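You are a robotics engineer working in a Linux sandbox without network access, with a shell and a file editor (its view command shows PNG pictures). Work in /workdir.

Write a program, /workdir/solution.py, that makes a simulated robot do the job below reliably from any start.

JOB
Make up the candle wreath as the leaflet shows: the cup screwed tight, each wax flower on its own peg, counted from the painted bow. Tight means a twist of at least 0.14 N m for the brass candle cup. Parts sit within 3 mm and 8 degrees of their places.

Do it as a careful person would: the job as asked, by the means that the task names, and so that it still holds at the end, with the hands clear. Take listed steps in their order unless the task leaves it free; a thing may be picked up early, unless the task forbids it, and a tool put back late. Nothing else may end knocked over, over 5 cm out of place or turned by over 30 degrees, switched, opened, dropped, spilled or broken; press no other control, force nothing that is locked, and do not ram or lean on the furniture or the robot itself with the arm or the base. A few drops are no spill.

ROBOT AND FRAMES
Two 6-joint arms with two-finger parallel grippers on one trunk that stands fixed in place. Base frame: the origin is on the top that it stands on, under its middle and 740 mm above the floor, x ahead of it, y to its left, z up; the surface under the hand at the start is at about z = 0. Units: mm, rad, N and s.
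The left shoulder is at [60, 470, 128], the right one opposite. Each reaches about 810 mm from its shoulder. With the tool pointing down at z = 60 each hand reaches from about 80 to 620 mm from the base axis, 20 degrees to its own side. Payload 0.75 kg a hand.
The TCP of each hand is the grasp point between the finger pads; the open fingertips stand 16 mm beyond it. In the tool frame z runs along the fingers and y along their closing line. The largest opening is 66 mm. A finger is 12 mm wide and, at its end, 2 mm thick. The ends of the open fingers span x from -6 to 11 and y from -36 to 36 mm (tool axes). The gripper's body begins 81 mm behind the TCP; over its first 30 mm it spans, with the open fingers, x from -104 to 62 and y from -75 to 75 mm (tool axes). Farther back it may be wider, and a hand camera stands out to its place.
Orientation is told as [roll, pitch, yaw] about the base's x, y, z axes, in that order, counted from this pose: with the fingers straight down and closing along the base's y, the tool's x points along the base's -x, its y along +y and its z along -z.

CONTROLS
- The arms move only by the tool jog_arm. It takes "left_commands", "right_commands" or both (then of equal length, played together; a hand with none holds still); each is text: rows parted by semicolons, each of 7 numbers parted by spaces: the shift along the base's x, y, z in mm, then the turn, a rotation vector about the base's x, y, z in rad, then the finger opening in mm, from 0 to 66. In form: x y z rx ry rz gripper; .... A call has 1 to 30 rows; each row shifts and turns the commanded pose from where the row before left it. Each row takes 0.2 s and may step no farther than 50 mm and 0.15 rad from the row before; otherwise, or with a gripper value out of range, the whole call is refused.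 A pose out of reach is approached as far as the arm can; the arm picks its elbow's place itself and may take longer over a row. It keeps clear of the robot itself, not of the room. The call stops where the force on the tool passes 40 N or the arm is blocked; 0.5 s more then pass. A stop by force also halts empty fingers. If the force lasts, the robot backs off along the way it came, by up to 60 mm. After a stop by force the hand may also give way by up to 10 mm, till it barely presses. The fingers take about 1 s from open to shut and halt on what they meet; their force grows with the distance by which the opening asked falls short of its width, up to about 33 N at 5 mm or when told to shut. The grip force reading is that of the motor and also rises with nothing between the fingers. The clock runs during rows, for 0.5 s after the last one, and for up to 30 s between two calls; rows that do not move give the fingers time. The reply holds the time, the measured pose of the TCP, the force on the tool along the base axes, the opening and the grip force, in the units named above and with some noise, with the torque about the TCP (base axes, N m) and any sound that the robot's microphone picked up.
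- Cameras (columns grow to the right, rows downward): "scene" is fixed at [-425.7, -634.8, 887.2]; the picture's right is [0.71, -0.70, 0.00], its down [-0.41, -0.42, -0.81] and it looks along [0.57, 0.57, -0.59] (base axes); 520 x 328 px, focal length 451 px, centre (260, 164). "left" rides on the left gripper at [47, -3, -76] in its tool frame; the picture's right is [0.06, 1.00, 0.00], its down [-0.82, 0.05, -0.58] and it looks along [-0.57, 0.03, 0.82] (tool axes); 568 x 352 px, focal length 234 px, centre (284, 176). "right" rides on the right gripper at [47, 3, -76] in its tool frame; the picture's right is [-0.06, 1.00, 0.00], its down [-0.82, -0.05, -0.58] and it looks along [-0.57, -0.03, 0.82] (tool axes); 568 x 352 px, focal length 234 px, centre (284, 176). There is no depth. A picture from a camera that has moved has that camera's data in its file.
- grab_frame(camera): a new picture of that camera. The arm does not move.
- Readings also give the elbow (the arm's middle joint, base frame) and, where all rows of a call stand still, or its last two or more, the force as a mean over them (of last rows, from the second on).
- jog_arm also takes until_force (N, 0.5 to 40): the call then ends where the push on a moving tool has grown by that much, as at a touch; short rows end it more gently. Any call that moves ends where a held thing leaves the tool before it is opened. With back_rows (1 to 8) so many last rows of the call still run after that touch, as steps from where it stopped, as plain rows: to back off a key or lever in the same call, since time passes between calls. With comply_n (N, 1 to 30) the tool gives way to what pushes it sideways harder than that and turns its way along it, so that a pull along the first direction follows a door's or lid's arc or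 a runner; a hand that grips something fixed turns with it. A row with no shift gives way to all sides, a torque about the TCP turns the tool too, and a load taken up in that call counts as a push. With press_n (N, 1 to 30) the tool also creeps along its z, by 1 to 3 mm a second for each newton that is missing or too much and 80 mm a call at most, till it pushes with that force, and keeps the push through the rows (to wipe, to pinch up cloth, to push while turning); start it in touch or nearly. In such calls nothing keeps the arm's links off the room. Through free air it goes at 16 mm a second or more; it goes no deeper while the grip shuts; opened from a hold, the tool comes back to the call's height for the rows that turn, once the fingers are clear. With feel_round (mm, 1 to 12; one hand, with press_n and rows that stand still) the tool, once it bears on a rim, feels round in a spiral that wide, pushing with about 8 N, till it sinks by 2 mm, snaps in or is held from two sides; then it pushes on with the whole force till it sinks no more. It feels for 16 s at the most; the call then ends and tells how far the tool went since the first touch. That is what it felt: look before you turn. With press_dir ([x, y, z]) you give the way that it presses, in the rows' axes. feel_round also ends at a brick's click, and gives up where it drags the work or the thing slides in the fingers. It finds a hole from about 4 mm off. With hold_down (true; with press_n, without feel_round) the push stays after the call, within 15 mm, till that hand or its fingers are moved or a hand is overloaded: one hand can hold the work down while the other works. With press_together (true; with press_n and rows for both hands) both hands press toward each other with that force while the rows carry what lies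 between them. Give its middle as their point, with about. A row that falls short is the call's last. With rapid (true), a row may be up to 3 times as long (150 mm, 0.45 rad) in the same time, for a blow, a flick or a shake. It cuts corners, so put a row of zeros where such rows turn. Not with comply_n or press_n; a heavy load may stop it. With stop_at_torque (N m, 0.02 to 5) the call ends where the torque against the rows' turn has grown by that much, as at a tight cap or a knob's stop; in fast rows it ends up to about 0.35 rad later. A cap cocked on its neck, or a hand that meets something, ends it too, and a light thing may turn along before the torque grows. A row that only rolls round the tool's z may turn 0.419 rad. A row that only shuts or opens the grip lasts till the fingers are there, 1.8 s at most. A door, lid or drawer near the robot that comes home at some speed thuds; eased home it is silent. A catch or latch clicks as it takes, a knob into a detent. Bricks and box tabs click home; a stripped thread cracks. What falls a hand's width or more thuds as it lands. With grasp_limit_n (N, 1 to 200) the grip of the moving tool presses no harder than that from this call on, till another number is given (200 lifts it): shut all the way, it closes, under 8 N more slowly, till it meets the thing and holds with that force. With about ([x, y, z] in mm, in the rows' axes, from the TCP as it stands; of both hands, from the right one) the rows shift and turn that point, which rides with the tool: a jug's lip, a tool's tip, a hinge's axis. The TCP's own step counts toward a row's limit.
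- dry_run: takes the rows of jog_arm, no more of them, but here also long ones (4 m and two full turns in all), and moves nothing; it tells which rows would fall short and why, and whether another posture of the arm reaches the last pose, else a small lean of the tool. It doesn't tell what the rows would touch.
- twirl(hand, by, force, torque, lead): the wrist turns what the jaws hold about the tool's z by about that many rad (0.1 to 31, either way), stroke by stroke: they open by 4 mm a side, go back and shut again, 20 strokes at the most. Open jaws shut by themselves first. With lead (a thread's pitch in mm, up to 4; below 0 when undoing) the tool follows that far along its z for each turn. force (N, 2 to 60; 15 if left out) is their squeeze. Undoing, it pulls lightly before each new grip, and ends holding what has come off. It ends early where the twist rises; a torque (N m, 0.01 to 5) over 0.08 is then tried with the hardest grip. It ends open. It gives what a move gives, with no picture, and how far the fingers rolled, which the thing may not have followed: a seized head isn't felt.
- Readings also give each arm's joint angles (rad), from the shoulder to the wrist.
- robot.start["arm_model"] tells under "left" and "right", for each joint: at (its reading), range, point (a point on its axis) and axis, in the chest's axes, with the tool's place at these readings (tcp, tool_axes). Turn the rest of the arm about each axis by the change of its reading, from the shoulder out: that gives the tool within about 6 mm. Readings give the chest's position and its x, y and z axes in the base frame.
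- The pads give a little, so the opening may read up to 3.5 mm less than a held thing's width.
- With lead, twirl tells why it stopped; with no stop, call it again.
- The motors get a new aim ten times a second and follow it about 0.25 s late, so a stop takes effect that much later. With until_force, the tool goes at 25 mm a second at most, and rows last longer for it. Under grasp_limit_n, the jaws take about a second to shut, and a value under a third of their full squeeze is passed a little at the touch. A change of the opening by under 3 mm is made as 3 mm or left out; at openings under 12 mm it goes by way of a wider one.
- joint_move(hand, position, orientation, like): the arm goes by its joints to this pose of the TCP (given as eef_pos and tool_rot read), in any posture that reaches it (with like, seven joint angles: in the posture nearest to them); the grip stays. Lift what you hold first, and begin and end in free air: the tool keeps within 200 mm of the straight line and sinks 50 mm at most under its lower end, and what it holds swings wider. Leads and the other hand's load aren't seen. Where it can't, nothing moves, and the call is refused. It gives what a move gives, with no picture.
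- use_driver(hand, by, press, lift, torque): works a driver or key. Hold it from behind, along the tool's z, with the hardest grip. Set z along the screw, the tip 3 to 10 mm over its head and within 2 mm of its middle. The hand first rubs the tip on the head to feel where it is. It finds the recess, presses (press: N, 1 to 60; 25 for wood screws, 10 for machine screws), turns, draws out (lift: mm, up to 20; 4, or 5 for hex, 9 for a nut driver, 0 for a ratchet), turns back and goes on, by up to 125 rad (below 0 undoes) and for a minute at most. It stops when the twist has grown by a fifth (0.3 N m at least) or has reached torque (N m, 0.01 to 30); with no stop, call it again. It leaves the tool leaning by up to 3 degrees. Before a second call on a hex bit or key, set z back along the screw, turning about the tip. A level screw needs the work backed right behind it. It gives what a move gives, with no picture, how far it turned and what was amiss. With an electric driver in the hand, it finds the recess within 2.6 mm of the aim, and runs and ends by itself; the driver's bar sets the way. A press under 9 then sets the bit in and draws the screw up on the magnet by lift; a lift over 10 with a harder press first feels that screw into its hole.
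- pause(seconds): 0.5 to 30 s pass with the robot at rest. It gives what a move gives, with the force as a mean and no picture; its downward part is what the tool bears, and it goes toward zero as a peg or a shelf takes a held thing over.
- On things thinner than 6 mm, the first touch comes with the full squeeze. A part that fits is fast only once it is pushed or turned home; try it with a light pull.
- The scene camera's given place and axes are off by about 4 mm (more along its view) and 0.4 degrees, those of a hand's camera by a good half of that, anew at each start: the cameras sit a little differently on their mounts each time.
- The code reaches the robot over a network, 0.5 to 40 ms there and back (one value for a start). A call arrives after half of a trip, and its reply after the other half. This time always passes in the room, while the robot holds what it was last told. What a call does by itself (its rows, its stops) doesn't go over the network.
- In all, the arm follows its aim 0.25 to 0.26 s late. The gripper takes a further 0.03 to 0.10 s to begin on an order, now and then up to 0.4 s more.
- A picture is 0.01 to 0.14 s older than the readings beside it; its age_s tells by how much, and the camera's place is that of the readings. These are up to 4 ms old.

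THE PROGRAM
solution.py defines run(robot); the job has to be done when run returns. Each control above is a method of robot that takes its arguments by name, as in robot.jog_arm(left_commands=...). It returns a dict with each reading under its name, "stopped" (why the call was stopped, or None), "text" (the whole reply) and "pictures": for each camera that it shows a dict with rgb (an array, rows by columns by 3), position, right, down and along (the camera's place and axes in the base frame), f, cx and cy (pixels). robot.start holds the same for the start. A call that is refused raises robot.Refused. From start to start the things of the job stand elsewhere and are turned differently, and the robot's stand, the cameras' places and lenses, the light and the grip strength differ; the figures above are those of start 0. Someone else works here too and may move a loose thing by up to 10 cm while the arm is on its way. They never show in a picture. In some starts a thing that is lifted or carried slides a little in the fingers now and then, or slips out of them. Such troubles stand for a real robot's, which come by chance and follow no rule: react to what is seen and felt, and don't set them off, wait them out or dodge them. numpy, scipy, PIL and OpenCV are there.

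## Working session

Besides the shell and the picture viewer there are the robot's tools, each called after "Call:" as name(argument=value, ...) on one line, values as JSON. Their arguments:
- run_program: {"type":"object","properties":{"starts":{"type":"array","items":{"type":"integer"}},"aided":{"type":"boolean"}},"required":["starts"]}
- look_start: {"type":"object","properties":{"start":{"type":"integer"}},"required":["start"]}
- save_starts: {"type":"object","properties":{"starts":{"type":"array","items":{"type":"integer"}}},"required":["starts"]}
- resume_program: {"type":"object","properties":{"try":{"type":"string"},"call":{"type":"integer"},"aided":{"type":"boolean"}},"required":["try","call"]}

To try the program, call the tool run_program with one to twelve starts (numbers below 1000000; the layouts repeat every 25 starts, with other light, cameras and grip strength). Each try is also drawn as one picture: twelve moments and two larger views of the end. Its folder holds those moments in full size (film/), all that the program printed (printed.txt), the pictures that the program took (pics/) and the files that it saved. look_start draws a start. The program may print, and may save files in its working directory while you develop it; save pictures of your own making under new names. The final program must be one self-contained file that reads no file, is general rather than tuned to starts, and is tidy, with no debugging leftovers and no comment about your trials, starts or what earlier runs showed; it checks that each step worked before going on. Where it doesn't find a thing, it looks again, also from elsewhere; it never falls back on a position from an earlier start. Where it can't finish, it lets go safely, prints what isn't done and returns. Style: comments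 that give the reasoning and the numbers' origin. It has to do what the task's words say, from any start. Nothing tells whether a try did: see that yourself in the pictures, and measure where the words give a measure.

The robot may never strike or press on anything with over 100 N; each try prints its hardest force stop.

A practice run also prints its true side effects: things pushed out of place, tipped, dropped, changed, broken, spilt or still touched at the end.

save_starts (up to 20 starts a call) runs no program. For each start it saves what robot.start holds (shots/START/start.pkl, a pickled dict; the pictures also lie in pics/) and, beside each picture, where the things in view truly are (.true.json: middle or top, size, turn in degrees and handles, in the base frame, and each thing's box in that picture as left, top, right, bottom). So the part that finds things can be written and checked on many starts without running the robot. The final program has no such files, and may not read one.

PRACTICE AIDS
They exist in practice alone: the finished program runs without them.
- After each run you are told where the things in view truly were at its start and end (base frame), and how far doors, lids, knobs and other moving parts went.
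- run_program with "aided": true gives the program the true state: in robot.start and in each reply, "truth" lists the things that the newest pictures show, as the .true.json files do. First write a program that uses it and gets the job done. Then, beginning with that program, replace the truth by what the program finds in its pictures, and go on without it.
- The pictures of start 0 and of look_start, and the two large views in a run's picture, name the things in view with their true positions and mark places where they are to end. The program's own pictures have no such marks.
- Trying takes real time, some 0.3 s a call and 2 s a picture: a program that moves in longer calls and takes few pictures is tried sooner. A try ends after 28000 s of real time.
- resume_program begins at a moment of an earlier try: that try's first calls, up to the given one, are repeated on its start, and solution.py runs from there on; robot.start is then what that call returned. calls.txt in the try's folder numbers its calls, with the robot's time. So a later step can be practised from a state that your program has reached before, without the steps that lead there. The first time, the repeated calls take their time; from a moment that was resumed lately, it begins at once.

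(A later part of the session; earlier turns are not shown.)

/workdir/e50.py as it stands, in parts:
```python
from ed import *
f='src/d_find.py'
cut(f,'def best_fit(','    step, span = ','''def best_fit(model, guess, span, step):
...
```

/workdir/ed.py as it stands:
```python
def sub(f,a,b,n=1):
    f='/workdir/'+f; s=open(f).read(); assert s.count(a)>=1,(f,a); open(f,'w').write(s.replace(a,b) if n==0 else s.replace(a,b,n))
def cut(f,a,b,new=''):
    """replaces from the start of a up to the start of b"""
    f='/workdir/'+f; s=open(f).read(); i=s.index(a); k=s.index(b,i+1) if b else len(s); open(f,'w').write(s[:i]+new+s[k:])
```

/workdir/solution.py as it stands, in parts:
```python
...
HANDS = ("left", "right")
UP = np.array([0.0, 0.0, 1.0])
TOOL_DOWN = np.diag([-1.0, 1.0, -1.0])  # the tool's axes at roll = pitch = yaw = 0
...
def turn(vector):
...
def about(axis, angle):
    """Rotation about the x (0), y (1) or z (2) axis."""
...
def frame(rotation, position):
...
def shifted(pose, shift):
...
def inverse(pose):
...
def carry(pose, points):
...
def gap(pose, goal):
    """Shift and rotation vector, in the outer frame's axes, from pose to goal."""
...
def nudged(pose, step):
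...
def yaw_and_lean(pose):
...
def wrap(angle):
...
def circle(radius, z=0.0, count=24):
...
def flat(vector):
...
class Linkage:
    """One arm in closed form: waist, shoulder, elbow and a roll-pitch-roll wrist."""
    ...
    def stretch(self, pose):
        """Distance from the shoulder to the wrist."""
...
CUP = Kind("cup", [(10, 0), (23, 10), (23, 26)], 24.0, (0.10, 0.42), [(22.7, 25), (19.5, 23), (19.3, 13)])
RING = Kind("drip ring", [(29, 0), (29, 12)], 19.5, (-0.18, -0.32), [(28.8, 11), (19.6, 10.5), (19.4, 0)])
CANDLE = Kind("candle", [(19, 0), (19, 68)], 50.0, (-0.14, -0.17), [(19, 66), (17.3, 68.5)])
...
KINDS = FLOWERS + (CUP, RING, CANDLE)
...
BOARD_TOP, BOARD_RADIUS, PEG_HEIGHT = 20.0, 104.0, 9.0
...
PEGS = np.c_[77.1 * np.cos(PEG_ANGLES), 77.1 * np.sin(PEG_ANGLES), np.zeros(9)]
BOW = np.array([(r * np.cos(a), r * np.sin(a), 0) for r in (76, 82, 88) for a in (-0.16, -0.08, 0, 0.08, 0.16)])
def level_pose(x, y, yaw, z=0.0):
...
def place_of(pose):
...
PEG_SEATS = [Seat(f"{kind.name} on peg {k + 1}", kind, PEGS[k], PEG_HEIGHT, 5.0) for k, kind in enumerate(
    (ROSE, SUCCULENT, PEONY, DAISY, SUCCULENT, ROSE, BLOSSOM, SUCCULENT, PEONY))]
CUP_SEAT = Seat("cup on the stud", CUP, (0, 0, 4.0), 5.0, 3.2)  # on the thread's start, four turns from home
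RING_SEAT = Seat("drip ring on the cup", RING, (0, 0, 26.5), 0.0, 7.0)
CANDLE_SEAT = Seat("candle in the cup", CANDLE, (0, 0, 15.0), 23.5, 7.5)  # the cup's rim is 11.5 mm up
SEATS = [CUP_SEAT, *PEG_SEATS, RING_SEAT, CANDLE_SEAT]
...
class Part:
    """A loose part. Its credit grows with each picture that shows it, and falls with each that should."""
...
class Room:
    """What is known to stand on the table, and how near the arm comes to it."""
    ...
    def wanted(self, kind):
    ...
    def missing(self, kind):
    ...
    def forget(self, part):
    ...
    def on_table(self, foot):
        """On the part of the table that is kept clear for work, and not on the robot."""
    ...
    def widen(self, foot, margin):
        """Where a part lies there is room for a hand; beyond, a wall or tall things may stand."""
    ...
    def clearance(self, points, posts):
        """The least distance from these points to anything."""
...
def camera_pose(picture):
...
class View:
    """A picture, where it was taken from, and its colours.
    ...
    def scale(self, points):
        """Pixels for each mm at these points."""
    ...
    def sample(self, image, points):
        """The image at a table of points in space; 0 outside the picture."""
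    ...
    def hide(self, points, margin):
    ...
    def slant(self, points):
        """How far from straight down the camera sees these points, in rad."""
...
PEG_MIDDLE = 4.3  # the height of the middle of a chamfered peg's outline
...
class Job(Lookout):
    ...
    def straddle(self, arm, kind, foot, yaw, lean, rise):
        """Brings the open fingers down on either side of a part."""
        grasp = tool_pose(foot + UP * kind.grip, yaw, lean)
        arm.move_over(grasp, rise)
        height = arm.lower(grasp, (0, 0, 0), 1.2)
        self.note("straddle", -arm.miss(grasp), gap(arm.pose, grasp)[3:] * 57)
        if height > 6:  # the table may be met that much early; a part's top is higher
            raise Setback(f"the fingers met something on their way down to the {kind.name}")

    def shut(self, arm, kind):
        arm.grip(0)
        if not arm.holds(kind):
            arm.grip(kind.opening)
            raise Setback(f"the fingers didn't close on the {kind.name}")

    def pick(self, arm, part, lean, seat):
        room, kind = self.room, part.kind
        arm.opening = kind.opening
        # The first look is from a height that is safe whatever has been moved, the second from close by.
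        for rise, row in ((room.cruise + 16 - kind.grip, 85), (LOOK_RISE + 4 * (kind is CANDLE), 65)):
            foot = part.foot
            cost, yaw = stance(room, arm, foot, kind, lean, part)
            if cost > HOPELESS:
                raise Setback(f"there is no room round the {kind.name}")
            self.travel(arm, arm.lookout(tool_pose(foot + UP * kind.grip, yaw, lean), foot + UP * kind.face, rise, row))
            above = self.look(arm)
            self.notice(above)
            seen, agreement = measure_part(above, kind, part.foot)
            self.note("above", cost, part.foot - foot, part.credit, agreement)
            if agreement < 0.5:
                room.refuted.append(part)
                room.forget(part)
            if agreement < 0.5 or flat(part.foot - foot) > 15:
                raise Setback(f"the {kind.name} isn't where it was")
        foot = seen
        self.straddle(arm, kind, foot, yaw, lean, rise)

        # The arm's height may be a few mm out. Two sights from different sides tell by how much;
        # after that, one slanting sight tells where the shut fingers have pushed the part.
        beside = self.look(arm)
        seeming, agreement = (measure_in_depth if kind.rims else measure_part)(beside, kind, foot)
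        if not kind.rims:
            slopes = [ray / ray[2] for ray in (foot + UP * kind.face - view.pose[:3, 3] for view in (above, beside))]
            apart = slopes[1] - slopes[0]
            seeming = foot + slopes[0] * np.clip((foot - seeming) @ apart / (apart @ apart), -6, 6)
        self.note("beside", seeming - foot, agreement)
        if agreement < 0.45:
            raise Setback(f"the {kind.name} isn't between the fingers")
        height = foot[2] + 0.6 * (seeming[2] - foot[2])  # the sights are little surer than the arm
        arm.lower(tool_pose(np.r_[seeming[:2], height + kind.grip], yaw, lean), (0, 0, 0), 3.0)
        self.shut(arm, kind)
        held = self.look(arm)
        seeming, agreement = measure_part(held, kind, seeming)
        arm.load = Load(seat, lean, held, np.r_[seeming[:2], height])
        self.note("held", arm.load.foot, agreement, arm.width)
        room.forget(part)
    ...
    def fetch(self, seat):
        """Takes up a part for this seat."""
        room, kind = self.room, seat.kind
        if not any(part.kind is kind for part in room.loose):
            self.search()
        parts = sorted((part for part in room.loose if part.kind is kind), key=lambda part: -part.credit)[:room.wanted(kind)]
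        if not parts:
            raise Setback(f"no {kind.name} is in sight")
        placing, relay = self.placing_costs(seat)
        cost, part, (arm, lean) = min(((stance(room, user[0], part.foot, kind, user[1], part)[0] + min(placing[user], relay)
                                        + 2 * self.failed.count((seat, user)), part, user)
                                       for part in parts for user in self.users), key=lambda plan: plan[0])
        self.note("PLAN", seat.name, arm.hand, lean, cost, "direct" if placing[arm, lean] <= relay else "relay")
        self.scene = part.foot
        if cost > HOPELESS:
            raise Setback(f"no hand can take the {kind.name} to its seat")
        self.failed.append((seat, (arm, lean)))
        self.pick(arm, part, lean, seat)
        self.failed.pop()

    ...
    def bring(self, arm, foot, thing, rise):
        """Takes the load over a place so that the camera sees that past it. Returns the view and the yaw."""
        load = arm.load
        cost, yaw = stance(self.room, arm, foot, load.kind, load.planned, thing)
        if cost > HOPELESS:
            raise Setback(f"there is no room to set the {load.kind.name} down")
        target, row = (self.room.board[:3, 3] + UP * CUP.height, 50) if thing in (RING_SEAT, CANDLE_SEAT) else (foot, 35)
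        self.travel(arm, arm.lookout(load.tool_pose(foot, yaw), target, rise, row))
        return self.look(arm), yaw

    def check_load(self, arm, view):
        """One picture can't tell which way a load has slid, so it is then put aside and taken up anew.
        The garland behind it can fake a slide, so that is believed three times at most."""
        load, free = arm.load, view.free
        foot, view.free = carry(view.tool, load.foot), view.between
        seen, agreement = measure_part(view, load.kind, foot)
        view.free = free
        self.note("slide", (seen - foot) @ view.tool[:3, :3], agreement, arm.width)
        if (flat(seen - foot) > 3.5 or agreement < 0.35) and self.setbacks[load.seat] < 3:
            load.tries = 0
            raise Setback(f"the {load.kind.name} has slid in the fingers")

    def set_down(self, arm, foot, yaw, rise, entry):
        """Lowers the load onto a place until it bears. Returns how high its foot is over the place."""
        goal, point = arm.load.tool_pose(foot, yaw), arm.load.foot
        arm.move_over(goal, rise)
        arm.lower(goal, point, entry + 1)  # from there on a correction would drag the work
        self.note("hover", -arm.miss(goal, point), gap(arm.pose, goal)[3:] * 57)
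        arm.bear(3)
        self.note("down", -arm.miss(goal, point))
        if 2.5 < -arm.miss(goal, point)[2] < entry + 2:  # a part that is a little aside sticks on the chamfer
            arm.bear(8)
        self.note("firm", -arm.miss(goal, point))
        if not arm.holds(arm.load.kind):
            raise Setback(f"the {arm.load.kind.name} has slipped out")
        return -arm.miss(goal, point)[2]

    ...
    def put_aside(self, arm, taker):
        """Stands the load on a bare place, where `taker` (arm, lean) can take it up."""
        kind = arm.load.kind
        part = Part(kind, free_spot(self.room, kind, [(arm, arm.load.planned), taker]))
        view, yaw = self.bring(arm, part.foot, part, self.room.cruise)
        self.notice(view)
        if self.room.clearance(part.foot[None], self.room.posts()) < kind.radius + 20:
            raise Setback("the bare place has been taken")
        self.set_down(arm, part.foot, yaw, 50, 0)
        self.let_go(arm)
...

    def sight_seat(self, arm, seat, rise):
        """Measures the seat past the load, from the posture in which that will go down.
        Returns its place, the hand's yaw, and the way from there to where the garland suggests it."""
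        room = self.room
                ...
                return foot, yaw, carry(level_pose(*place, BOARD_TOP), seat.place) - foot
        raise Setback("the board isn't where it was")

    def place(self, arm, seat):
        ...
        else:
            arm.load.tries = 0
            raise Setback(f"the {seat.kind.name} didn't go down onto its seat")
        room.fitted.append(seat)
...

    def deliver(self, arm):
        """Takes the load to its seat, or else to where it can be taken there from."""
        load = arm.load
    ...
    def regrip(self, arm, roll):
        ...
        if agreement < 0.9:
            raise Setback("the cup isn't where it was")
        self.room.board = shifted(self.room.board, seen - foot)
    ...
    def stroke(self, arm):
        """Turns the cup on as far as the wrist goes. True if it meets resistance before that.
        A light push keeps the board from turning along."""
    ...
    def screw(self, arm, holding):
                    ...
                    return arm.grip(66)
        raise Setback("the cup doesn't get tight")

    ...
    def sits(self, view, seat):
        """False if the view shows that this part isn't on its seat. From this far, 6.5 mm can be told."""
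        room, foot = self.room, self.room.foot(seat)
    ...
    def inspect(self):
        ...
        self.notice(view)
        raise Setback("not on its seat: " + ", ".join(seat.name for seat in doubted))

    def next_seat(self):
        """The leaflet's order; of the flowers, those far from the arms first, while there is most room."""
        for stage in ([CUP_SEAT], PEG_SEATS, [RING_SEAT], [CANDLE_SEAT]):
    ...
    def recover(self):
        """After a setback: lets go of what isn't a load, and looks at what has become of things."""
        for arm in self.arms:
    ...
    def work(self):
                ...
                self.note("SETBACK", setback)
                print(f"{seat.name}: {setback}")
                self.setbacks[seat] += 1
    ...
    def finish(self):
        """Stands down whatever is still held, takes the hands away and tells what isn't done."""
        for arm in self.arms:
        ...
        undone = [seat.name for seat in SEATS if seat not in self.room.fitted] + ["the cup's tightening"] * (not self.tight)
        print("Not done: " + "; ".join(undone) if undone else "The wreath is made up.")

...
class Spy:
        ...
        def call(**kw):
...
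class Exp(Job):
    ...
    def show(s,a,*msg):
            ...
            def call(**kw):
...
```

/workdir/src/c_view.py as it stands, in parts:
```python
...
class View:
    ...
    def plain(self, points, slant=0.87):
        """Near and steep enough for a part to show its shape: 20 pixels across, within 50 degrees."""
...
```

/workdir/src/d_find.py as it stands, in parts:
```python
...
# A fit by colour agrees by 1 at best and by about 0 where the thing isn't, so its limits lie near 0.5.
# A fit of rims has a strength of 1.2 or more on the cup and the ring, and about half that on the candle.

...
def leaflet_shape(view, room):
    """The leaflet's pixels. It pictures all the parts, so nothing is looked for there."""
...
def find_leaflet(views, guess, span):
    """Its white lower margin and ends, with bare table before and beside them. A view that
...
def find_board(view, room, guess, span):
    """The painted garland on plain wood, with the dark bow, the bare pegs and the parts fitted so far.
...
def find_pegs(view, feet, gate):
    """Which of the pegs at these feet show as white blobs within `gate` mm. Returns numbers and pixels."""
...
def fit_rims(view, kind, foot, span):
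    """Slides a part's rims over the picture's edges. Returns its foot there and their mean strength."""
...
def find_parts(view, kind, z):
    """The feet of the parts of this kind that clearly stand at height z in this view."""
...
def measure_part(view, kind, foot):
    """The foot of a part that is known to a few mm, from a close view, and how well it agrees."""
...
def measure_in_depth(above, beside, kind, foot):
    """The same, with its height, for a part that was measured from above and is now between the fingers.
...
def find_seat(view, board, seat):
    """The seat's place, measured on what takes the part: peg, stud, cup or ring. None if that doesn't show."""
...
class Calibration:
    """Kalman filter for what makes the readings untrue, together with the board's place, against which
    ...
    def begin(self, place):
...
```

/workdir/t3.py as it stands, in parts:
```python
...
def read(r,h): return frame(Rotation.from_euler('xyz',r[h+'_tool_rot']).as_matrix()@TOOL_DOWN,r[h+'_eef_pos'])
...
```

```bash
cd /workdir; python3 - <<'EOF'
from ed import *
sub('src/d_find.py',"# A fit of rims has a strength of 1.2 or more on the cup and the ring, and about half that on the candle.","# A fit of rims has a strength of about 1.3 on the cup, 1.6 on the ring, and 0.6 to 1.2 on the pale candle.")
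EOF
cat > src/e_arm.py <<'EOF'


# ------------------------------------------------------------------ the arms

def finger_points(opening, side):
    """One finger in the tool's frame: a pyramid that widens from its tip, as the hand's camera shows it."""
    return np.array([(2 + across * (5 + 0.32 * up), side * (opening / 2 + outer * (3 + 0.42 * up)), 16 - up)
                     for up in (0, 5, 10, 15, 20, 26, 32, 40, 50, 62, 75) for across in (-1, 0, 1) for outer in (0, 1)])


# The gripper's body with its camera, in the stated sizes, and the wrist behind it.
BODY = np.array([(x, side * y, z) for z in (-81, -130) for side in (-1, 1)
                 for x, y in ((-104, 0), (-104, 35), (-75, 55), (-45, 75), (0, 75), (45, 75), (62, 25), (62, 0))]
                + list(circle(45, -220, 8)))
OPEN = 66.0
STILL = np.zeros(6)  # a row that doesn't move


def hand_points(opening):
    return np.r_[finger_points(opening, 1), finger_points(opening, -1), BODY]


class Setback(Exception):
    """A step didn't work. The job then makes the hand safe, looks again and tries anew."""


class Load:
    """A part in the fingers, and the seat that it is meant for. It is measured while it still stands:
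    that gives its foot in the tool's frame, and the tool's lean at which it is upright."""

    def __init__(self, seat, planned, view, foot):
        self.seat, self.kind, self.planned = seat, seat.kind, planned  # the lean that was planned
        self.lean = yaw_and_lean(view.tool)[1]
        axes = tool_pose([0, 0, 0], 0, self.lean)[:3, :3].T  # on lifting, it lines up with the pads
        self.foot = carry(inverse(view.tool), foot + UP * self.kind.face) - axes[:, 2] * self.kind.face
        self.outline = carry(frame(axes, self.foot), self.kind.outline)
        self.tries = 3  # at its seat, before it is put aside and taken up anew

    def tool_pose(self, foot, yaw):
        pose = tool_pose(foot, yaw, self.lean)
        return shifted(pose, -pose[:3, :3] @ self.foot)


class Arm:
    """Moves one arm to true poses, allowing for its joints' zeros and friction."""

    # How far each joint trails its command while it turns, in rad (half its dead band at a reversal).
    TRAIL = np.array([0.003, 0.009, 0.006, 0.0012, 0.0028, 0.0025])
    REACH = 600.0  # from shoulder to wrist; the straight arm has 606

    def __init__(self, robot, hand, calibration):
        self.robot, self.hand, self.calibration = robot, hand, calibration
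        self.side = 1 if hand == "left" else -1
        self.slots = slice(0, 12) if hand == "left" else slice(12, 24)  # in the calibration's state
        self.link = Linkage(robot.start, hand)
        self.trail = np.zeros(6)
        self.opening = OPEN  # as asked for
        self.load = None
        self.parked = False
        self.take(robot.start)
        self.aim = self.reading[:3, :3]  # the commanded orientation
        self.mount = inverse(self.reading) @ camera_pose(robot.start["pictures"][hand])

    def take(self, reply):
        self.reply = reply
        rotation = Rotation.from_euler("xyz", reply[self.hand + "_tool_rot"]).as_matrix() @ TOOL_DOWN
        self.reading = frame(rotation, reply[self.hand + "_eef_pos"])
        self.joints = self.link.joints(self.reading)
        self.width = reply[self.hand + "_width"]

    @property
    def zeros(self):
        return self.calibration.state[self.slots][:6]

    @property
    def pose(self):
        """Where the tool truly is."""
        return self.link.pose(self.joints + self.zeros)

    @property
    def shape(self):
        hand = hand_points(max(self.width, self.opening))
        return np.r_[hand, self.load.outline] if self.load else hand

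    @property
    def twist(self):
        """The last joint's torque, its own friction included."""
        return -float(self.reading[:3, 2] @ self.reply[self.hand + "_wrist_torque"])

    def holds(self, kind):
        """The pads give up to 3.5 mm, and a flower's petals make it a little uneven."""
        return self.opening == 0 and abs(self.width + 1.5 - 2 * kind.radius) < 5

    # ---- its camera

    def lens(self, state):
        """The camera's pose in the tool's frame under a state of the calibration."""
        return nudged(self.mount, state[self.slots][6:])

    def camera(self, joints, state):
        return self.link.pose(joints + state[self.slots][:6]) @ self.lens(state)

    def view(self, picture):
        """A picture from this hand's camera as it stands."""
        view = View(picture, self.camera(self.joints, self.calibration.state))
        view.joints, view.tool = self.joints, self.pose
        return self.masked(view, self.width, 2)

    def blank(self):
        """A view in the tool's frame, to foresee what a pose will show."""
        view = View(self.robot.start["pictures"][self.hand], self.mount)
        view.tool = np.eye(4)
        return self.masked(view, self.width if self.load else OPEN, 8)

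    def masked(self, view, width, margin):
        for side in (-1, 1):
            view.hide(carry(view.tool, finger_points(width, side)), margin)
        view.past_fingers = view.free.copy()
        if self.load:
            view.hide(carry(view.tool, self.load.outline), margin + 5)
        return view

    def sight(self, row):
        """The ray through this row of the picture's middle, in the camera's frame."""
        picture = self.robot.start["pictures"][self.hand]
        return np.array([0, (row - picture["cy"]) / picture["f"], 1])

    def lookout(self, pose, target, rise, row):
        """The pose `rise` mm higher, shifted so that the target shows in this row of the picture."""
        camera = shifted(pose, UP * rise) @ self.lens(self.calibration.state)
        ray = camera[:3, :3] @ self.sight(row)
        return shifted(pose, UP * rise + target - camera[:3, 3] - ray * (target[2] - camera[2, 3]) / ray[2])

    # ---- its paths
    # They are straight in (heading, radius, height, yaw less heading, lean) about the shoulder.
    # So they swing round the pedestal and keep the wrist's roll within its range.

    def heading(self, point):
        return np.arctan2(point[1] - self.link.shoulder[1], point[0] - self.link.shoulder[0])

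    def polar(self, pose):
        yaw, lean = yaw_and_lean(pose)
        heading = self.heading(pose[:3, 3])
        return np.array([heading, flat(pose[:3, 3] - self.link.shoulder), pose[2, 3], wrap(yaw - heading), lean])

    def within_reach(self, pose, reach=REACH):
        out = about(2, self.heading(pose[:3, 3]))[:, 0]
        for _ in range(4):
            pose = shifted(pose, -out * max(0.0, self.link.stretch(pose) - reach))
        return pose

    def pose_at(self, polar):
        heading, radius, z, yaw, lean = polar
        place = self.link.shoulder * [1, 1, 0] + about(2, heading)[:, 0] * radius + UP * z
        for share in (1, 0.8, 0.6, 0.4, 0.2, 0):  # less lean where the wrist's pitch would end
            pose = self.within_reach(tool_pose(place, heading + yaw, lean * share))
            if self.link.joints(pose)[4] - self.zeros[4] < self.link.limits[4] - 0.05:
                break
        return pose

    def path(self, corners, step=38.0):
        """Poses that are at most `step` mm and 0.13 rad apart, which is well within what a row may do."""
        poses = []
        for start, end in zip(corners, corners[1:]):
            heading, radius, z, yaw, lean = end - start
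            length = np.linalg.norm([heading * max(start[1], end[1]), radius, z])
            count = int(np.ceil(max(length / step, np.hypot(abs(yaw) + abs(heading), lean) / 0.13) - 0.01))
            poses += [self.pose_at(start + (end - start) * (k + 1) / count) for k in range(count)]
        return poses

    def strain(self, pose):
        """0 for an easy posture; 1 near the straight arm, the straight wrist or the end of a joint's range."""
        q = self.link.joints(pose)
        return max(0.0, (self.link.stretch(pose) - 555) / 43, (0.6 - q[4]) / 0.3, (q[4] - 1.9) / 0.22,
                   (abs(q[5]) - 2.5) / 0.35, (q[2] - 1.0) / 0.25, (-0.6 - q[1]) / 0.4)

    def points(self, pose, shape):
        """The hand's shape at this pose, with the elbow's corner, which stands out behind the upper arm."""
        q = self.link.joints(pose)
        elbow = self.link.shoulder + about(2, q[0]) @ about(1, q[1] - 0.2) @ UP * 300
        return np.r_[carry(pose, shape), [elbow + [0, 50, 0]]]  # its side toward the wall

    # ---- moving

    def anchor(self):
        """Rows only ever add to a command that isn't told. A joint move sets it to a known pose."""
        self.aim, self.trail = self.reading[:3, :3], np.zeros(6)
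        self.take(self.robot.joint_move(
            hand=self.hand, position=self.reading[:3, 3].tolist(), like=list(self.reply[self.hand + "_joint angles"]),
            orientation=Rotation.from_matrix(self.aim @ TOOL_DOWN).as_euler("xyz").tolist()))

    def jog(self, rows, **options):
        """Plays rows of shifts and turns, split to the limits of a row and a call. A stop is a setback."""
        counts = [int(max(np.linalg.norm(row[:3]) / 49.5, np.linalg.norm(row[3:]) / 0.148)) + 1 for row in rows]
        rows = [row / count for row, count in zip(rows, counts) for _ in range(count)]
        for first in range(0, len(rows), 30):
            text = "; ".join(" ".join(f"{v:.5f}" for v in (*row, self.opening)) for row in rows[first:first + 30])
            self.take(self.robot.jog_arm(**{self.hand + "_commands": text}, **options))
            for row in rows[first:first + 30]:
                self.aim = turn(row[3:]) @ self.aim
            if self.reply["stopped"]:
                self.trail, self.aim = np.zeros(6), self.reading[:3, :3]  # a stop puts the command where the arm is
                raise Setback(self.reply["stopped"])

    def drive(self, path):
        """Goes through joint readings. Rows add to the command, which leads each joint by its trail,
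        and is tipped against the arm's sag; that tilt turns with the waist, not with the tool."""
        joints, trail, aim, rows = self.joints, self.trail, self.aim, []
        command = self.link.pose(joints + trail)
        sag = about(2, -joints[0]) @ aim @ command[:3, :3].T @ about(2, joints[0])
        for goal in path:
            turning = np.abs(goal - joints) > 0.0005
            trail = np.where(turning, np.sign(goal - joints) * self.TRAIL, trail)
            joints = np.where(turning, goal, joints)
            before, command = frame(aim, command[:3, 3]), self.link.pose(joints + trail)
            aim = about(2, joints[0]) @ sag @ about(2, -joints[0]) @ command[:3, :3]
            rows.append(gap(before, frame(aim, command[:3, 3])))
        self.jog(rows)
        self.trail = np.clip(joints + trail - self.joints, -self.TRAIL, self.TRAIL)

    def follow(self, poses):
        """Goes through true poses and comes to rest."""
        self.drive([self.link.joints(pose) - self.zeros for pose in poses + poses[-1:]] or [self.joints])

    def move(self, goal):
        self.follow(self.path([self.polar(self.pose), self.polar(goal)], step=20.0))

    def move_over(self, goal, height):
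        """Comes to rest that high over the goal, and turned like it to within 1.5 degrees if it can."""
        for _ in range(3):
            self.move(shifted(goal, UP * height))
            if np.linalg.norm(gap(self.pose, goal)[3:]) < 0.026:
                break

    def miss(self, goal, point):
        """The way that a point of the tool still has to go."""
        return carry(goal, point) - carry(self.pose, point)

    def sidestep(self, shift, point):
        """A row that shifts a point of the tool sideways. The heavy joints stick and jump, so a small
        shift is left to the wrist's light ones (to the waist, where the wrist is nearly straight)."""
        if flat(shift) > 4:
            return np.r_[shift[:2], np.zeros(4)]
        q = self.joints + self.zeros
        used = np.eye(6)[[3 if abs(np.sin(q[4])) > 0.5 else 0, 4]]
        lever = np.array([self.miss(self.link.pose(q + joint * 1e-4), point)[:2] / 1e-4 for joint in used])
        turns = np.linalg.solve(lever.T, shift[:2]) @ used
        return gap(self.link.pose(self.joints), self.link.pose(self.joints + turns))

    def roll(self, angle):
        """A row that turns the last joint alone, clockwise as the tool sees it."""
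        return np.r_[0, 0, 0, self.aim[:, 2] * angle]

    def press(self, force, rows, step=STILL, **options):
        """Creeps down until it pushes with that force, and makes a step meanwhile. Returns how far it sank."""
        height, joints = self.pose[2, 3], self.joints
        self.jog([step] + [STILL] * (rows - 1), press_n=force, press_dir=[0, 0, -1], **options)
        turns = self.joints - joints
        self.trail = np.where(np.abs(turns) > 0.002, np.sign(turns) * self.TRAIL, self.trail)
        return height - self.pose[2, 3]

    def lower(self, goal, until, point=(0, 0, 0)):
        """Steers a point of the tool down to `until` mm over its goal, or till it bears with 3 N. Returns its
        height. Joints that keep turning one way trail evenly, so corrections on the way down hold to half a mm."""
        idle = 0  # rows without headway; the joints' friction alone accounts for a few
        while idle < 8 and (miss := self.miss(goal, point))[2] < -until:
            rows = int(np.clip((-miss[2] - until) / 2.5, 1, 4))  # it sinks by about 2 mm in each
            idle = idle + rows if self.press(3, rows, self.sidestep(0.8 * miss, point)) < 0.4 else 0
        return -self.miss(goal, point)[2]

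    def bear(self, force):
        """Presses down until it sinks no more."""
        for _ in range(6):
            if self.press(force, 6) < 0.6:
                break

    def grip(self, opening):
        self.opening = min(OPEN, opening)
        self.jog([STILL])

    def let_go(self, opening):
        self.load = None
        self.grip(opening)
EOF
cat > src/f_plan.py <<'EOF'


# ------------------------------------------------------------------ planning

LEANS = (0.0, 0.15, -0.15, 0.3, -0.3, 0.45, -0.45)  # a leaning hand reaches farther, and past the leaflet
LOOK_RISE = 58.0  # from this far above a place the fingertips and load clear a rose even if the arm sags
STROKE = 2.6  # the wrist rolls from this far back to this far forward
HOPELESS = 20.0  # the cost of a stance that leaves no room at all
# The ways across, in order of preference: (rise, least and greatest distance from the shoulder).
DETOURS = ((0, 0, 900), (0, 300, 900), (0, 0, 480), (50, 300, 420), (100, 330, 360), (160, 360, 360))


def route(room, arm, goal):
    """Poses that take the hand's shape to the goal: up, across and down, drawn in or raised if need be."""
    start, end = arm.polar(arm.pose), arm.polar(goal)
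    posts, shape = room.posts(), arm.shape
    floor = max(room.cruise - (shape @ pose[2, :3]).min() for pose in (arm.pose, goal))
    most, best = -np.inf, None
    for rise, inner, outer in DETOURS:
        corners = []
        for corner, order in ((start, 1), (end, -1)):
            raised = np.r_[corner[:2], max(corner[2], floor), corner[3:]]
            drawn = np.r_[corner[0], np.clip(corner[1], inner, outer), raised[2] + rise, corner[3:]]
            corners += [raised, drawn][::order]
        room_left = min([min(room.clearance(arm.points(pose, shape), posts), (1.3 - arm.strain(pose)) * 100)
                         for pose in arm.path(corners)], default=np.inf)
        if room_left > most + 3:
            most, best = room_left, corners
        if room_left > 10:
            break
    # A load goes at 70 mm a second. If it slips out, it then lands on its foot instead of tumbling.
    return arm.path([start, *best, end], 14.0 if arm.load else 38.0)


def stance(room, arm, foot, kind, lean, thing):
    """The yaw at which this arm best takes up or sets down a part at `foot`, which is that of `thing`,
    a loose part or a seat. Returns its cost and the yaw. Turning and leaning cost little, a strained
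    posture up to 4, and less than 8 mm of room round the hand rapidly more."""
    shape, posts = hand_points(kind.opening if isinstance(thing, Part) else kind.release), room.posts(thing)
    posts = posts[np.hypot(*(posts[:, :2] - foot[:2]).T) - posts[:, 2] < 260]  # the hand can't meet the others
    yaws = sorted(np.linspace(-2.7, 2.7, 55), key=lambda yaw: abs(yaw - room.swing))
    if thing is CUP_SEAT:  # upright, and wound back for the first stroke
        yaws = [STROKE] if lean == 0 else []
    if thing is CANDLE_SEAT and lean > 0:  # the candle's foot would hide the ring from the camera
        yaws = []
    best = (np.inf, 0.0)
    for yaw in yaws:
        cost = 0.2 * abs(yaw - room.swing) + 8 * lean**2
        if cost >= best[0]:
            break
        pose = tool_pose(foot + UP * kind.grip, arm.heading(foot) + yaw, lean)
        looks = [arm.lookout(pose, foot, rise, row) for rise, row in ((LOOK_RISE, 35), (90, 85))]  # on the way there
        strain = max(arm.strain(pose), arm.strain(looks[0]) - 0.3)
        cost += 4 * strain**2
        if strain < 1 and cost < best[0]:
            room_left = min(room.clearance(arm.points(each, shape), posts) for each in [pose] + looks)
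            best = min(best, (cost + max(0.0, 8 - room_left) ** 2 / 4, arm.heading(foot) + yaw))
    return best


def free_spot(room, kind, users):
    """The bare place on the table that suits these (arm, lean) best, 35 mm or more from anything."""
    posts = room.posts()
    spots = [np.array([x, y, 0.0]) for x in range(100, 520, 25) for y in range(-350, 375, 25)]
    # Asked 60 mm under the table's top, the clearance is the distance as seen from above.
    spots = [spot for spot in spots if room.clearance(spot[None] - UP * 60, posts) > kind.radius + 35]
    spots.sort(key=lambda spot: sum((flat(spot - arm.link.shoulder) - 400) ** 2 for arm, _ in users))  # mid-reach
    return min(spots[:24:2], key=lambda spot: sum(
        stance(room, arm, spot, kind, lean, Part(kind, spot))[0] for arm, lean in users))
EOF
cat > src/g_job.py <<'EOF'


# ------------------------------------------------------------------ looking

class Lookout:
    """Keeps the room's map and the arms' calibration up to date, and takes the hands about."""

    SPOTS = np.array([(x, y, 0.0) for x in range(0, 620, 40) for y in range(-400, 680, 40)])  # all that the arms reach

    def __init__(self, robot):
        self.robot = robot
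        self.calibration = Calibration()
        self.arms = [Arm(robot, hand, self.calibration) for hand in HANDS]
        self.room = Room()

    def look(self, arm):
        return arm.view(self.robot.grab_frame(camera=arm.hand)["pictures"][arm.hand])

    def travel(self, arm, goal):
        """Only one arm is out at a time, so the two can't meet."""
        for other in self.arms:
            if other is not arm:
                self.park(other)
        if arm.parked:
            arm.anchor()
        arm.parked = False
        arm.follow(route(self.room, arm, goal))

    def park(self, arm):
        """In front of its own shoulder, over all that stands on the table."""
        if not arm.parked:
            arm.follow(route(self.room, arm, tool_pose([300, 440 * arm.side, 260], 0)))
            arm.parked = True

    def looker(self, point):
        """The arm that best looks at a point; one that is out already or empty is preferred."""
        arm = min(self.arms, key=lambda arm: flat(point - arm.link.shoulder) + 100 * arm.parked + 150 * bool(arm.load))
        arm.opening = 0.0 if arm.load else OPEN
        return arm

    # ---- the board

    def glance(self):
        """Finds the leaflet and the board roughly with the scene camera, past the parked arms.
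        They are looked for wherever they can stand in front of both arms."""
        for arm in self.arms:
            self.park(arm)
        picture = self.robot.grab_frame(camera="scene")["pictures"]["scene"]
        view = View(picture, camera_pose(picture))
        if self.room.leaflet is None:
            self.room.leaflet = find_leaflet([view], (500, 100, 0), (160, 320, 0.2))
        self.room.board = level_pose(*find_board(view, self.room, (300, 100, 0), (300, 400, np.pi))[0], BOARD_TOP)
        return view

    def poses_over(self, arm, point, leans, distances):
        """Safe poses that have this point in the middle of the picture, or in the strip over a load."""
        posts, ray = self.room.posts(), arm.sight(55) * 1.3 if arm.load else np.array([0, 0, 1])
        for yaw, lean, distance in itertools.product(np.linspace(-2.6, 2.6, 9), leans, distances):
            pose = tool_pose([0, 0, 0], arm.heading(point) + yaw, lean + 0.3 * bool(arm.load))
            pose = shifted(pose, point - carry(pose @ arm.mount, ray * distance))
            # Before calibration the hand may be 20 mm lower than it is read, and 30 mm aside.
            pose = shifted(pose, UP * max(0, self.room.cruise + 19 - carry(pose, arm.shape)[:, 2].min()))
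            pose = arm.within_reach(pose, 575)
            if arm.strain(pose) < 0.7 and self.room.clearance(arm.points(pose, arm.shape), posts) > 30:
                yield pose

    def board_poses(self, arm, leans, distances):
        """Poses over the board, each with the view that it would give and the pegs in that."""
        view, pegs = arm.blank(), carry(self.room.board, PEGS + PEG_MIDDLE)
        for pose in self.poses_over(arm, self.room.board[:3, 3], leans, distances):
            view.pose, view.joints = pose @ arm.mount, arm.link.joints(pose) - arm.zeros
            numbers = np.flatnonzero(view.sample(view.free, pegs) > 0.9)
            if len(numbers) > (3 if arm.load else 5):
                yield pose, view, numbers

    def calibration_poses(self, arm):
        """The five poses from which the pegs tell most about this arm, in the order of the wrist's roll."""
        options = [(pose, self.calibration.information(arm, view, numbers))
                   for pose, view, numbers in self.board_poses(arm, (-0.6, -0.3, 0, 0.3), (210, 280, 360))]
        known, chosen = np.linalg.inv(self.calibration.spread), []
        while options and len(chosen) < 5:
            pose, information = options.pop(np.argmax([np.linalg.slogdet(known + more)[1] for _, more in options]))
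            known = known + information
            chosen.append(pose)
        return sorted(chosen, key=lambda pose: arm.polar(pose)[3])

    def learn(self, arm, view):
        """Improves the calibration from the pegs in this view. True if they fitted."""
        # 48 mm allow for the uncalibrated hand; less than half a peg's pitch of yaw keeps the count right.
        place = find_board(view, self.room, self.calibration.place, (48, 48, 0.1))[0]
        learnt = self.calibration.learn(arm, view, *find_pegs(view, carry(level_pose(*place, BOARD_TOP), PEGS), 18))
        self.room.board = level_pose(*self.calibration.place, BOARD_TOP)
        return learnt

    def calibrate(self, arm, excused):
        """Takes five views of the board and returns them. All but `excused` have to agree;
        one that shows too few pegs agrees if the garland does."""
        views, odd = [], []
        for pose in self.calibration_poses(arm):
            self.travel(arm, pose)
            views.append(self.look(arm))
            if not self.learn(arm, views[-1]):
                odd.append(views[-1])
        for view in views:
            view.pose = arm.camera(view.joints, self.calibration.state)
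        fits = [find_board(view, self.room, self.calibration.place, (24, 24, 0)) for view in odd]
        wrong = sum(agreement < 0.5 or flat(place - self.calibration.place) > 7 for place, agreement, _ in fits)
        if len(odd) > 1 + excused or wrong > excused:
            raise Setback("the views of the board don't agree")
        return views

    def prepare(self):
        """Calibrates the arms and maps the table. Both arms are measured against the one board,
        so if that is moved meanwhile, all is done anew."""
        for attempt in range(6):
            with suppress(Setback):
                self.calibration.begin(np.zeros(3))  # what an earlier attempt learnt isn't trusted
                overview = self.glance()
                self.calibration.begin(place_of(self.room.board))
                views = [view for arm in self.arms for view in self.calibrate(arm, attempt // 2)]
                # The scene camera's slanting sight alone places the leaflet only to some 20 mm.
                self.room.leaflet = find_leaflet([overview] + views, place_of(self.room.leaflet), (48, 48, 0.1))
                self.search(views)
                for part in self.room.loose:
                    self.room.widen(part.foot, 150)  # the kit is laid out with that much room
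                return
        raise Setback("the board's pegs don't show well enough")

    def review(self, swing=0.0):
        """Finds the board anew, within 120 mm or else with the scene camera, and returns a view of it.
        Only the bow tells one peg from the next, so a view without the bow doesn't count."""
        room = self.room
        for attempt in range(8):
            middle = room.board[:3, 3]
            arm = self.looker(middle)
            # A steep view of many pegs and the bow is best; each further attempt looks from another side.
            yaw = arm.polar(arm.pose)[3] + swing + min(attempt, 1)
            options = [(len(numbers) + 4 * view.share(carry(room.board, BOW)) - view.slant(middle)
                        - (0.3 + attempt + swing) * abs(wrap(arm.polar(pose)[3] - yaw)), pose)
                       for pose, view, numbers in self.board_poses(arm, (-0.45, -0.3, 0), (290,))]
            if options:
                self.travel(arm, max(options, key=lambda option: option[0])[1])
                view = self.look(arm)
                place, agreement, share = find_board(view, room, place_of(room.board), (120, 120, np.pi))
                if agreement > 0.5 and share > 0.35:
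                    bow = view.sample(view.bow() * view.free, carry(level_pose(*place, BOARD_TOP), BOW)).mean() > 0.45
                    room.board = level_pose(*place[:2], place[2] if bow else place_of(room.board)[2], BOARD_TOP)
                    if bow and share > (0.5 if arm.load else 0.9 - 0.05 * attempt):
                        self.notice(view)
                        return view
                    continue
            self.glance()
        raise Setback("the board isn't to be found")

    # ---- the loose parts

    def notice(self, view):
        """Brings the map of the loose parts up to date from a view. Closer views count for more."""
        room, free, seen = self.room, view.free, []
        middle = room.board[:3, 3]
        fitted = [view.shape(seat.kind.outline + room.foot(seat), 3) for seat in room.fitted]
        unhidden = free * ~np.any(fitted + [leaflet_shape(view, room)], axis=0)
        table, unclaimed = ~view.shape(carry(room.board, circle(BOARD_RADIUS - 2))), unhidden.copy()
        for kind in KINDS:
            view.free = unclaimed * table
            feet = [foot for foot in find_parts(view, kind, 0.0) if room.on_table(foot)]
            view.free = unclaimed
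            if room.missing(kind) and room.handled or any(p.kind is kind and p.foot[2] > 0 for p in room.loose):
                feet += [foot for foot in find_parts(view, kind, BOARD_TOP) if flat(foot - middle) < BOARD_RADIUS - 5]
            for foot in feet:
                refuted = any(part.kind is kind and flat(part.foot - foot) < 25 for part in room.refuted)
                if view.scale(foot) > 0.9 or not refuted:  # only a close look overrules a close look
                    seen.append(self.enter(kind, foot, view.scale(foot)))
                    view.hide(kind.outline + foot, 0)
        view.free = unhidden
        for part in room.loose:
            if part not in seen and view.plain(part.foot, 0.75) and view.share(part.kind.outline + part.foot) > 0.9:
                part.credit -= view.scale(part.foot)
        # Nothing lies under the board, and nothing floats at its height beside it.
        room.loose = [part for part in room.loose
                      if part.credit > 0 and (part.foot[2] > 0) == (flat(part.foot - middle) < BOARD_RADIUS)]
        view.free = free

    def enter(self, kind, foot, weight):
        """Two parts can't stand within 35 mm of each other, so that is the same one."""
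        part = next((part for part in self.room.loose if part.kind is kind and flat(part.foot - foot) < 35), None)
        if part is None:
            part = Part(kind, foot, 0.0)
            self.room.loose.append(part)
        if weight > 0.7 * part.credit or flat(part.foot - foot) > 12:  # a better view, or it has moved
            part.foot = foot
        part.credit = min(1.2, part.credit + weight)  # so that one close view can still remove it
        self.room.widen(foot, 85)  # enough for the hand's narrow side
        return part

    def shown(self, view):
        """Which spots of the table a view shows well enough to find any part there."""
        free = view.free * ~leaflet_shape(view, self.room)
        parts = self.SPOTS[:, None] + np.r_[circle(25, 0, 4), circle(20, 50, 4)]
        return view.plain(self.SPOTS, 0.7) & (view.sample(free, parts).min(1) > 0.9)

    def table_poses(self, arm):
        """Safe poses high over the table, each with its arm and the spots that it would show."""
        view, posts, shape = arm.blank(), self.room.posts(), hand_points(OPEN)
        for heading, radius, z, yaw in itertools.product(
                np.arange(-1.5, 1.0, 0.35) * arm.side, (230, 330, 430), (250, 310), np.linspace(-2.4, 2.4, 7)):
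            pose = arm.pose_at([heading, radius, z, yaw, -0.3])
            if arm.strain(pose) < 0.9 and self.room.clearance(arm.points(pose, shape), posts) > 25:
                view.pose = pose @ arm.mount
                yield arm, pose, self.shown(view)

    def search(self, views=(), near=None):
        """Looks over the table till no part is missing, each time from where most of it is still unseen.
        A place where something has just happened is looked at first, and from two sides."""
        unseen = np.ones(len(self.SPOTS))
        if near is not None:
            unseen += 50 * (np.linalg.norm(self.SPOTS - near, axis=1) < 110)  # things are moved by up to 100 mm
        for view in views:
            self.notice(view)
            unseen[self.shown(view)] *= 0.15  # not 0, for a part can be overlooked
        options = [option for arm in self.arms if not arm.load for option in self.table_poses(arm)]
        for count in range(16):
            if not any(map(self.room.missing, KINDS)) and (near is None or count > 1):
                break
            arm, pose, shown = options.pop(np.argmax([unseen @ shown / (1 + arm.parked) for arm, _, shown in options]))
            arm.opening = OPEN
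            self.travel(arm, pose)
            self.notice(self.look(arm))
            unseen[shown] *= 0.15
EOF
cat > src/h_work.py <<'EOF'


# ------------------------------------------------------------------ the job

class Job(Lookout):
    THREAD = 8 * np.pi  # the cup goes home in four turns of 1 mm
    TWIST = 0.22  # the 0.14 N m that are asked, and three times the scatter of a mean of three readings
    PUSH = 6  # N on the cup, so that the board's friction on the table keeps it from turning along

    def __init__(self, robot):
        super().__init__(robot)
        self.users = list(itertools.product(self.arms, LEANS))  # the ways to hold a part: (arm, lean)
        self.tight = False
        self.wound = 0.0  # how far the cup has been turned on its thread
        self.idling = []  # the wrist's torque while the cup ran freely
        self.setbacks = dict.fromkeys(SEATS, 0)
        self.failed = []  # the (seat, user) with which a part couldn't be taken up
        self.scene = None  # where a part was last reached for, or lost

    # ---- taking up

    def straddle(self, arm, kind, foot, yaw, lean, rise):
        """Brings the open fingers down on either side of a part."""
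        grasp = tool_pose(foot + UP * kind.grip, yaw, lean)
        arm.move_over(grasp, rise)
        if arm.lower(grasp, 1.2) > 6:  # the table may be met that much early; a part's top is higher
            raise Setback(f"the fingers met something on their way down to the {kind.name}")

    def shut(self, arm, kind):
        arm.grip(0)
        if not arm.holds(kind):
            arm.grip(kind.opening)
            raise Setback(f"the fingers didn't close on the {kind.name}")

    def approach(self, arm, part, lean):
        """Brings the open fingers round a loose part. Returns the last view from above, its foot and the yaw."""
        room, kind = self.room, part.kind
        arm.opening = kind.opening
        # The first look is from a height that is safe whatever has been moved, the second from close by.
        for rise, row in ((room.cruise + 16 - kind.grip, 85), (LOOK_RISE + 4 * (kind is CANDLE), 65)):
            before = part.foot
            cost, yaw = stance(room, arm, before, kind, lean, part)
            if cost > HOPELESS:
                raise Setback(f"there is no room round the {kind.name}")
            grasp = tool_pose(before + UP * kind.grip, yaw, lean)
            self.travel(arm, arm.lookout(grasp, before + UP * kind.face, rise, row))
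            above = self.look(arm)
            self.notice(above)
            foot, agreement = measure_part(above, kind, part.foot)
            if agreement < 0.5:
                room.refuted.append(part)
                room.forget(part)
            if agreement < 0.5 or flat(part.foot - before) > 15:  # farther off, the stance may no longer fit
                raise Setback(f"the {kind.name} isn't where it was")
        self.straddle(arm, kind, foot, yaw, lean, rise)
        return above, foot, yaw

    def pick(self, arm, part, lean, seat):
        """Takes a part and measures where it sits in the fingers. The arm's height may be a few mm out,
        so that is measured first; then one slanting sight tells where the fingers have pushed the part."""
        kind = part.kind
        above, foot, yaw = self.approach(arm, part, lean)
        seen, agreement = measure_in_depth(above, self.look(arm), kind, foot)
        if agreement < 0.45:
            raise Setback(f"the {kind.name} isn't between the fingers")
        height = foot[2] + 0.6 * (seen[2] - foot[2])  # the sights are little surer than the arm
        arm.lower(tool_pose(np.r_[seen[:2], height + kind.grip], yaw, lean), 3.0)
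        self.shut(arm, kind)
        held = self.look(arm)
        arm.load = Load(seat, lean, held, np.r_[measure_part(held, kind, seen)[0][:2], height])
        self.room.forget(part)
        self.room.handled = True

    def placing_costs(self, seat):
        """For each user the cost of setting the part down, and the cost from which on it is better
        handed over by way of the table: a second grasp is worth avoiding, but not at any price."""
        foot = self.room.foot(seat)
        costs = {(arm, lean): stance(self.room, arm, foot, seat.kind, lean, seat)[0] for arm, lean in self.users}
        return costs, min(costs.values()) + 3

    def fetch(self, seat):
        """Takes up a part for this seat, in the way that best suits both its place and the seat."""
        room, kind = self.room, seat.kind
        if not any(part.kind is kind for part in room.loose):
            self.search()
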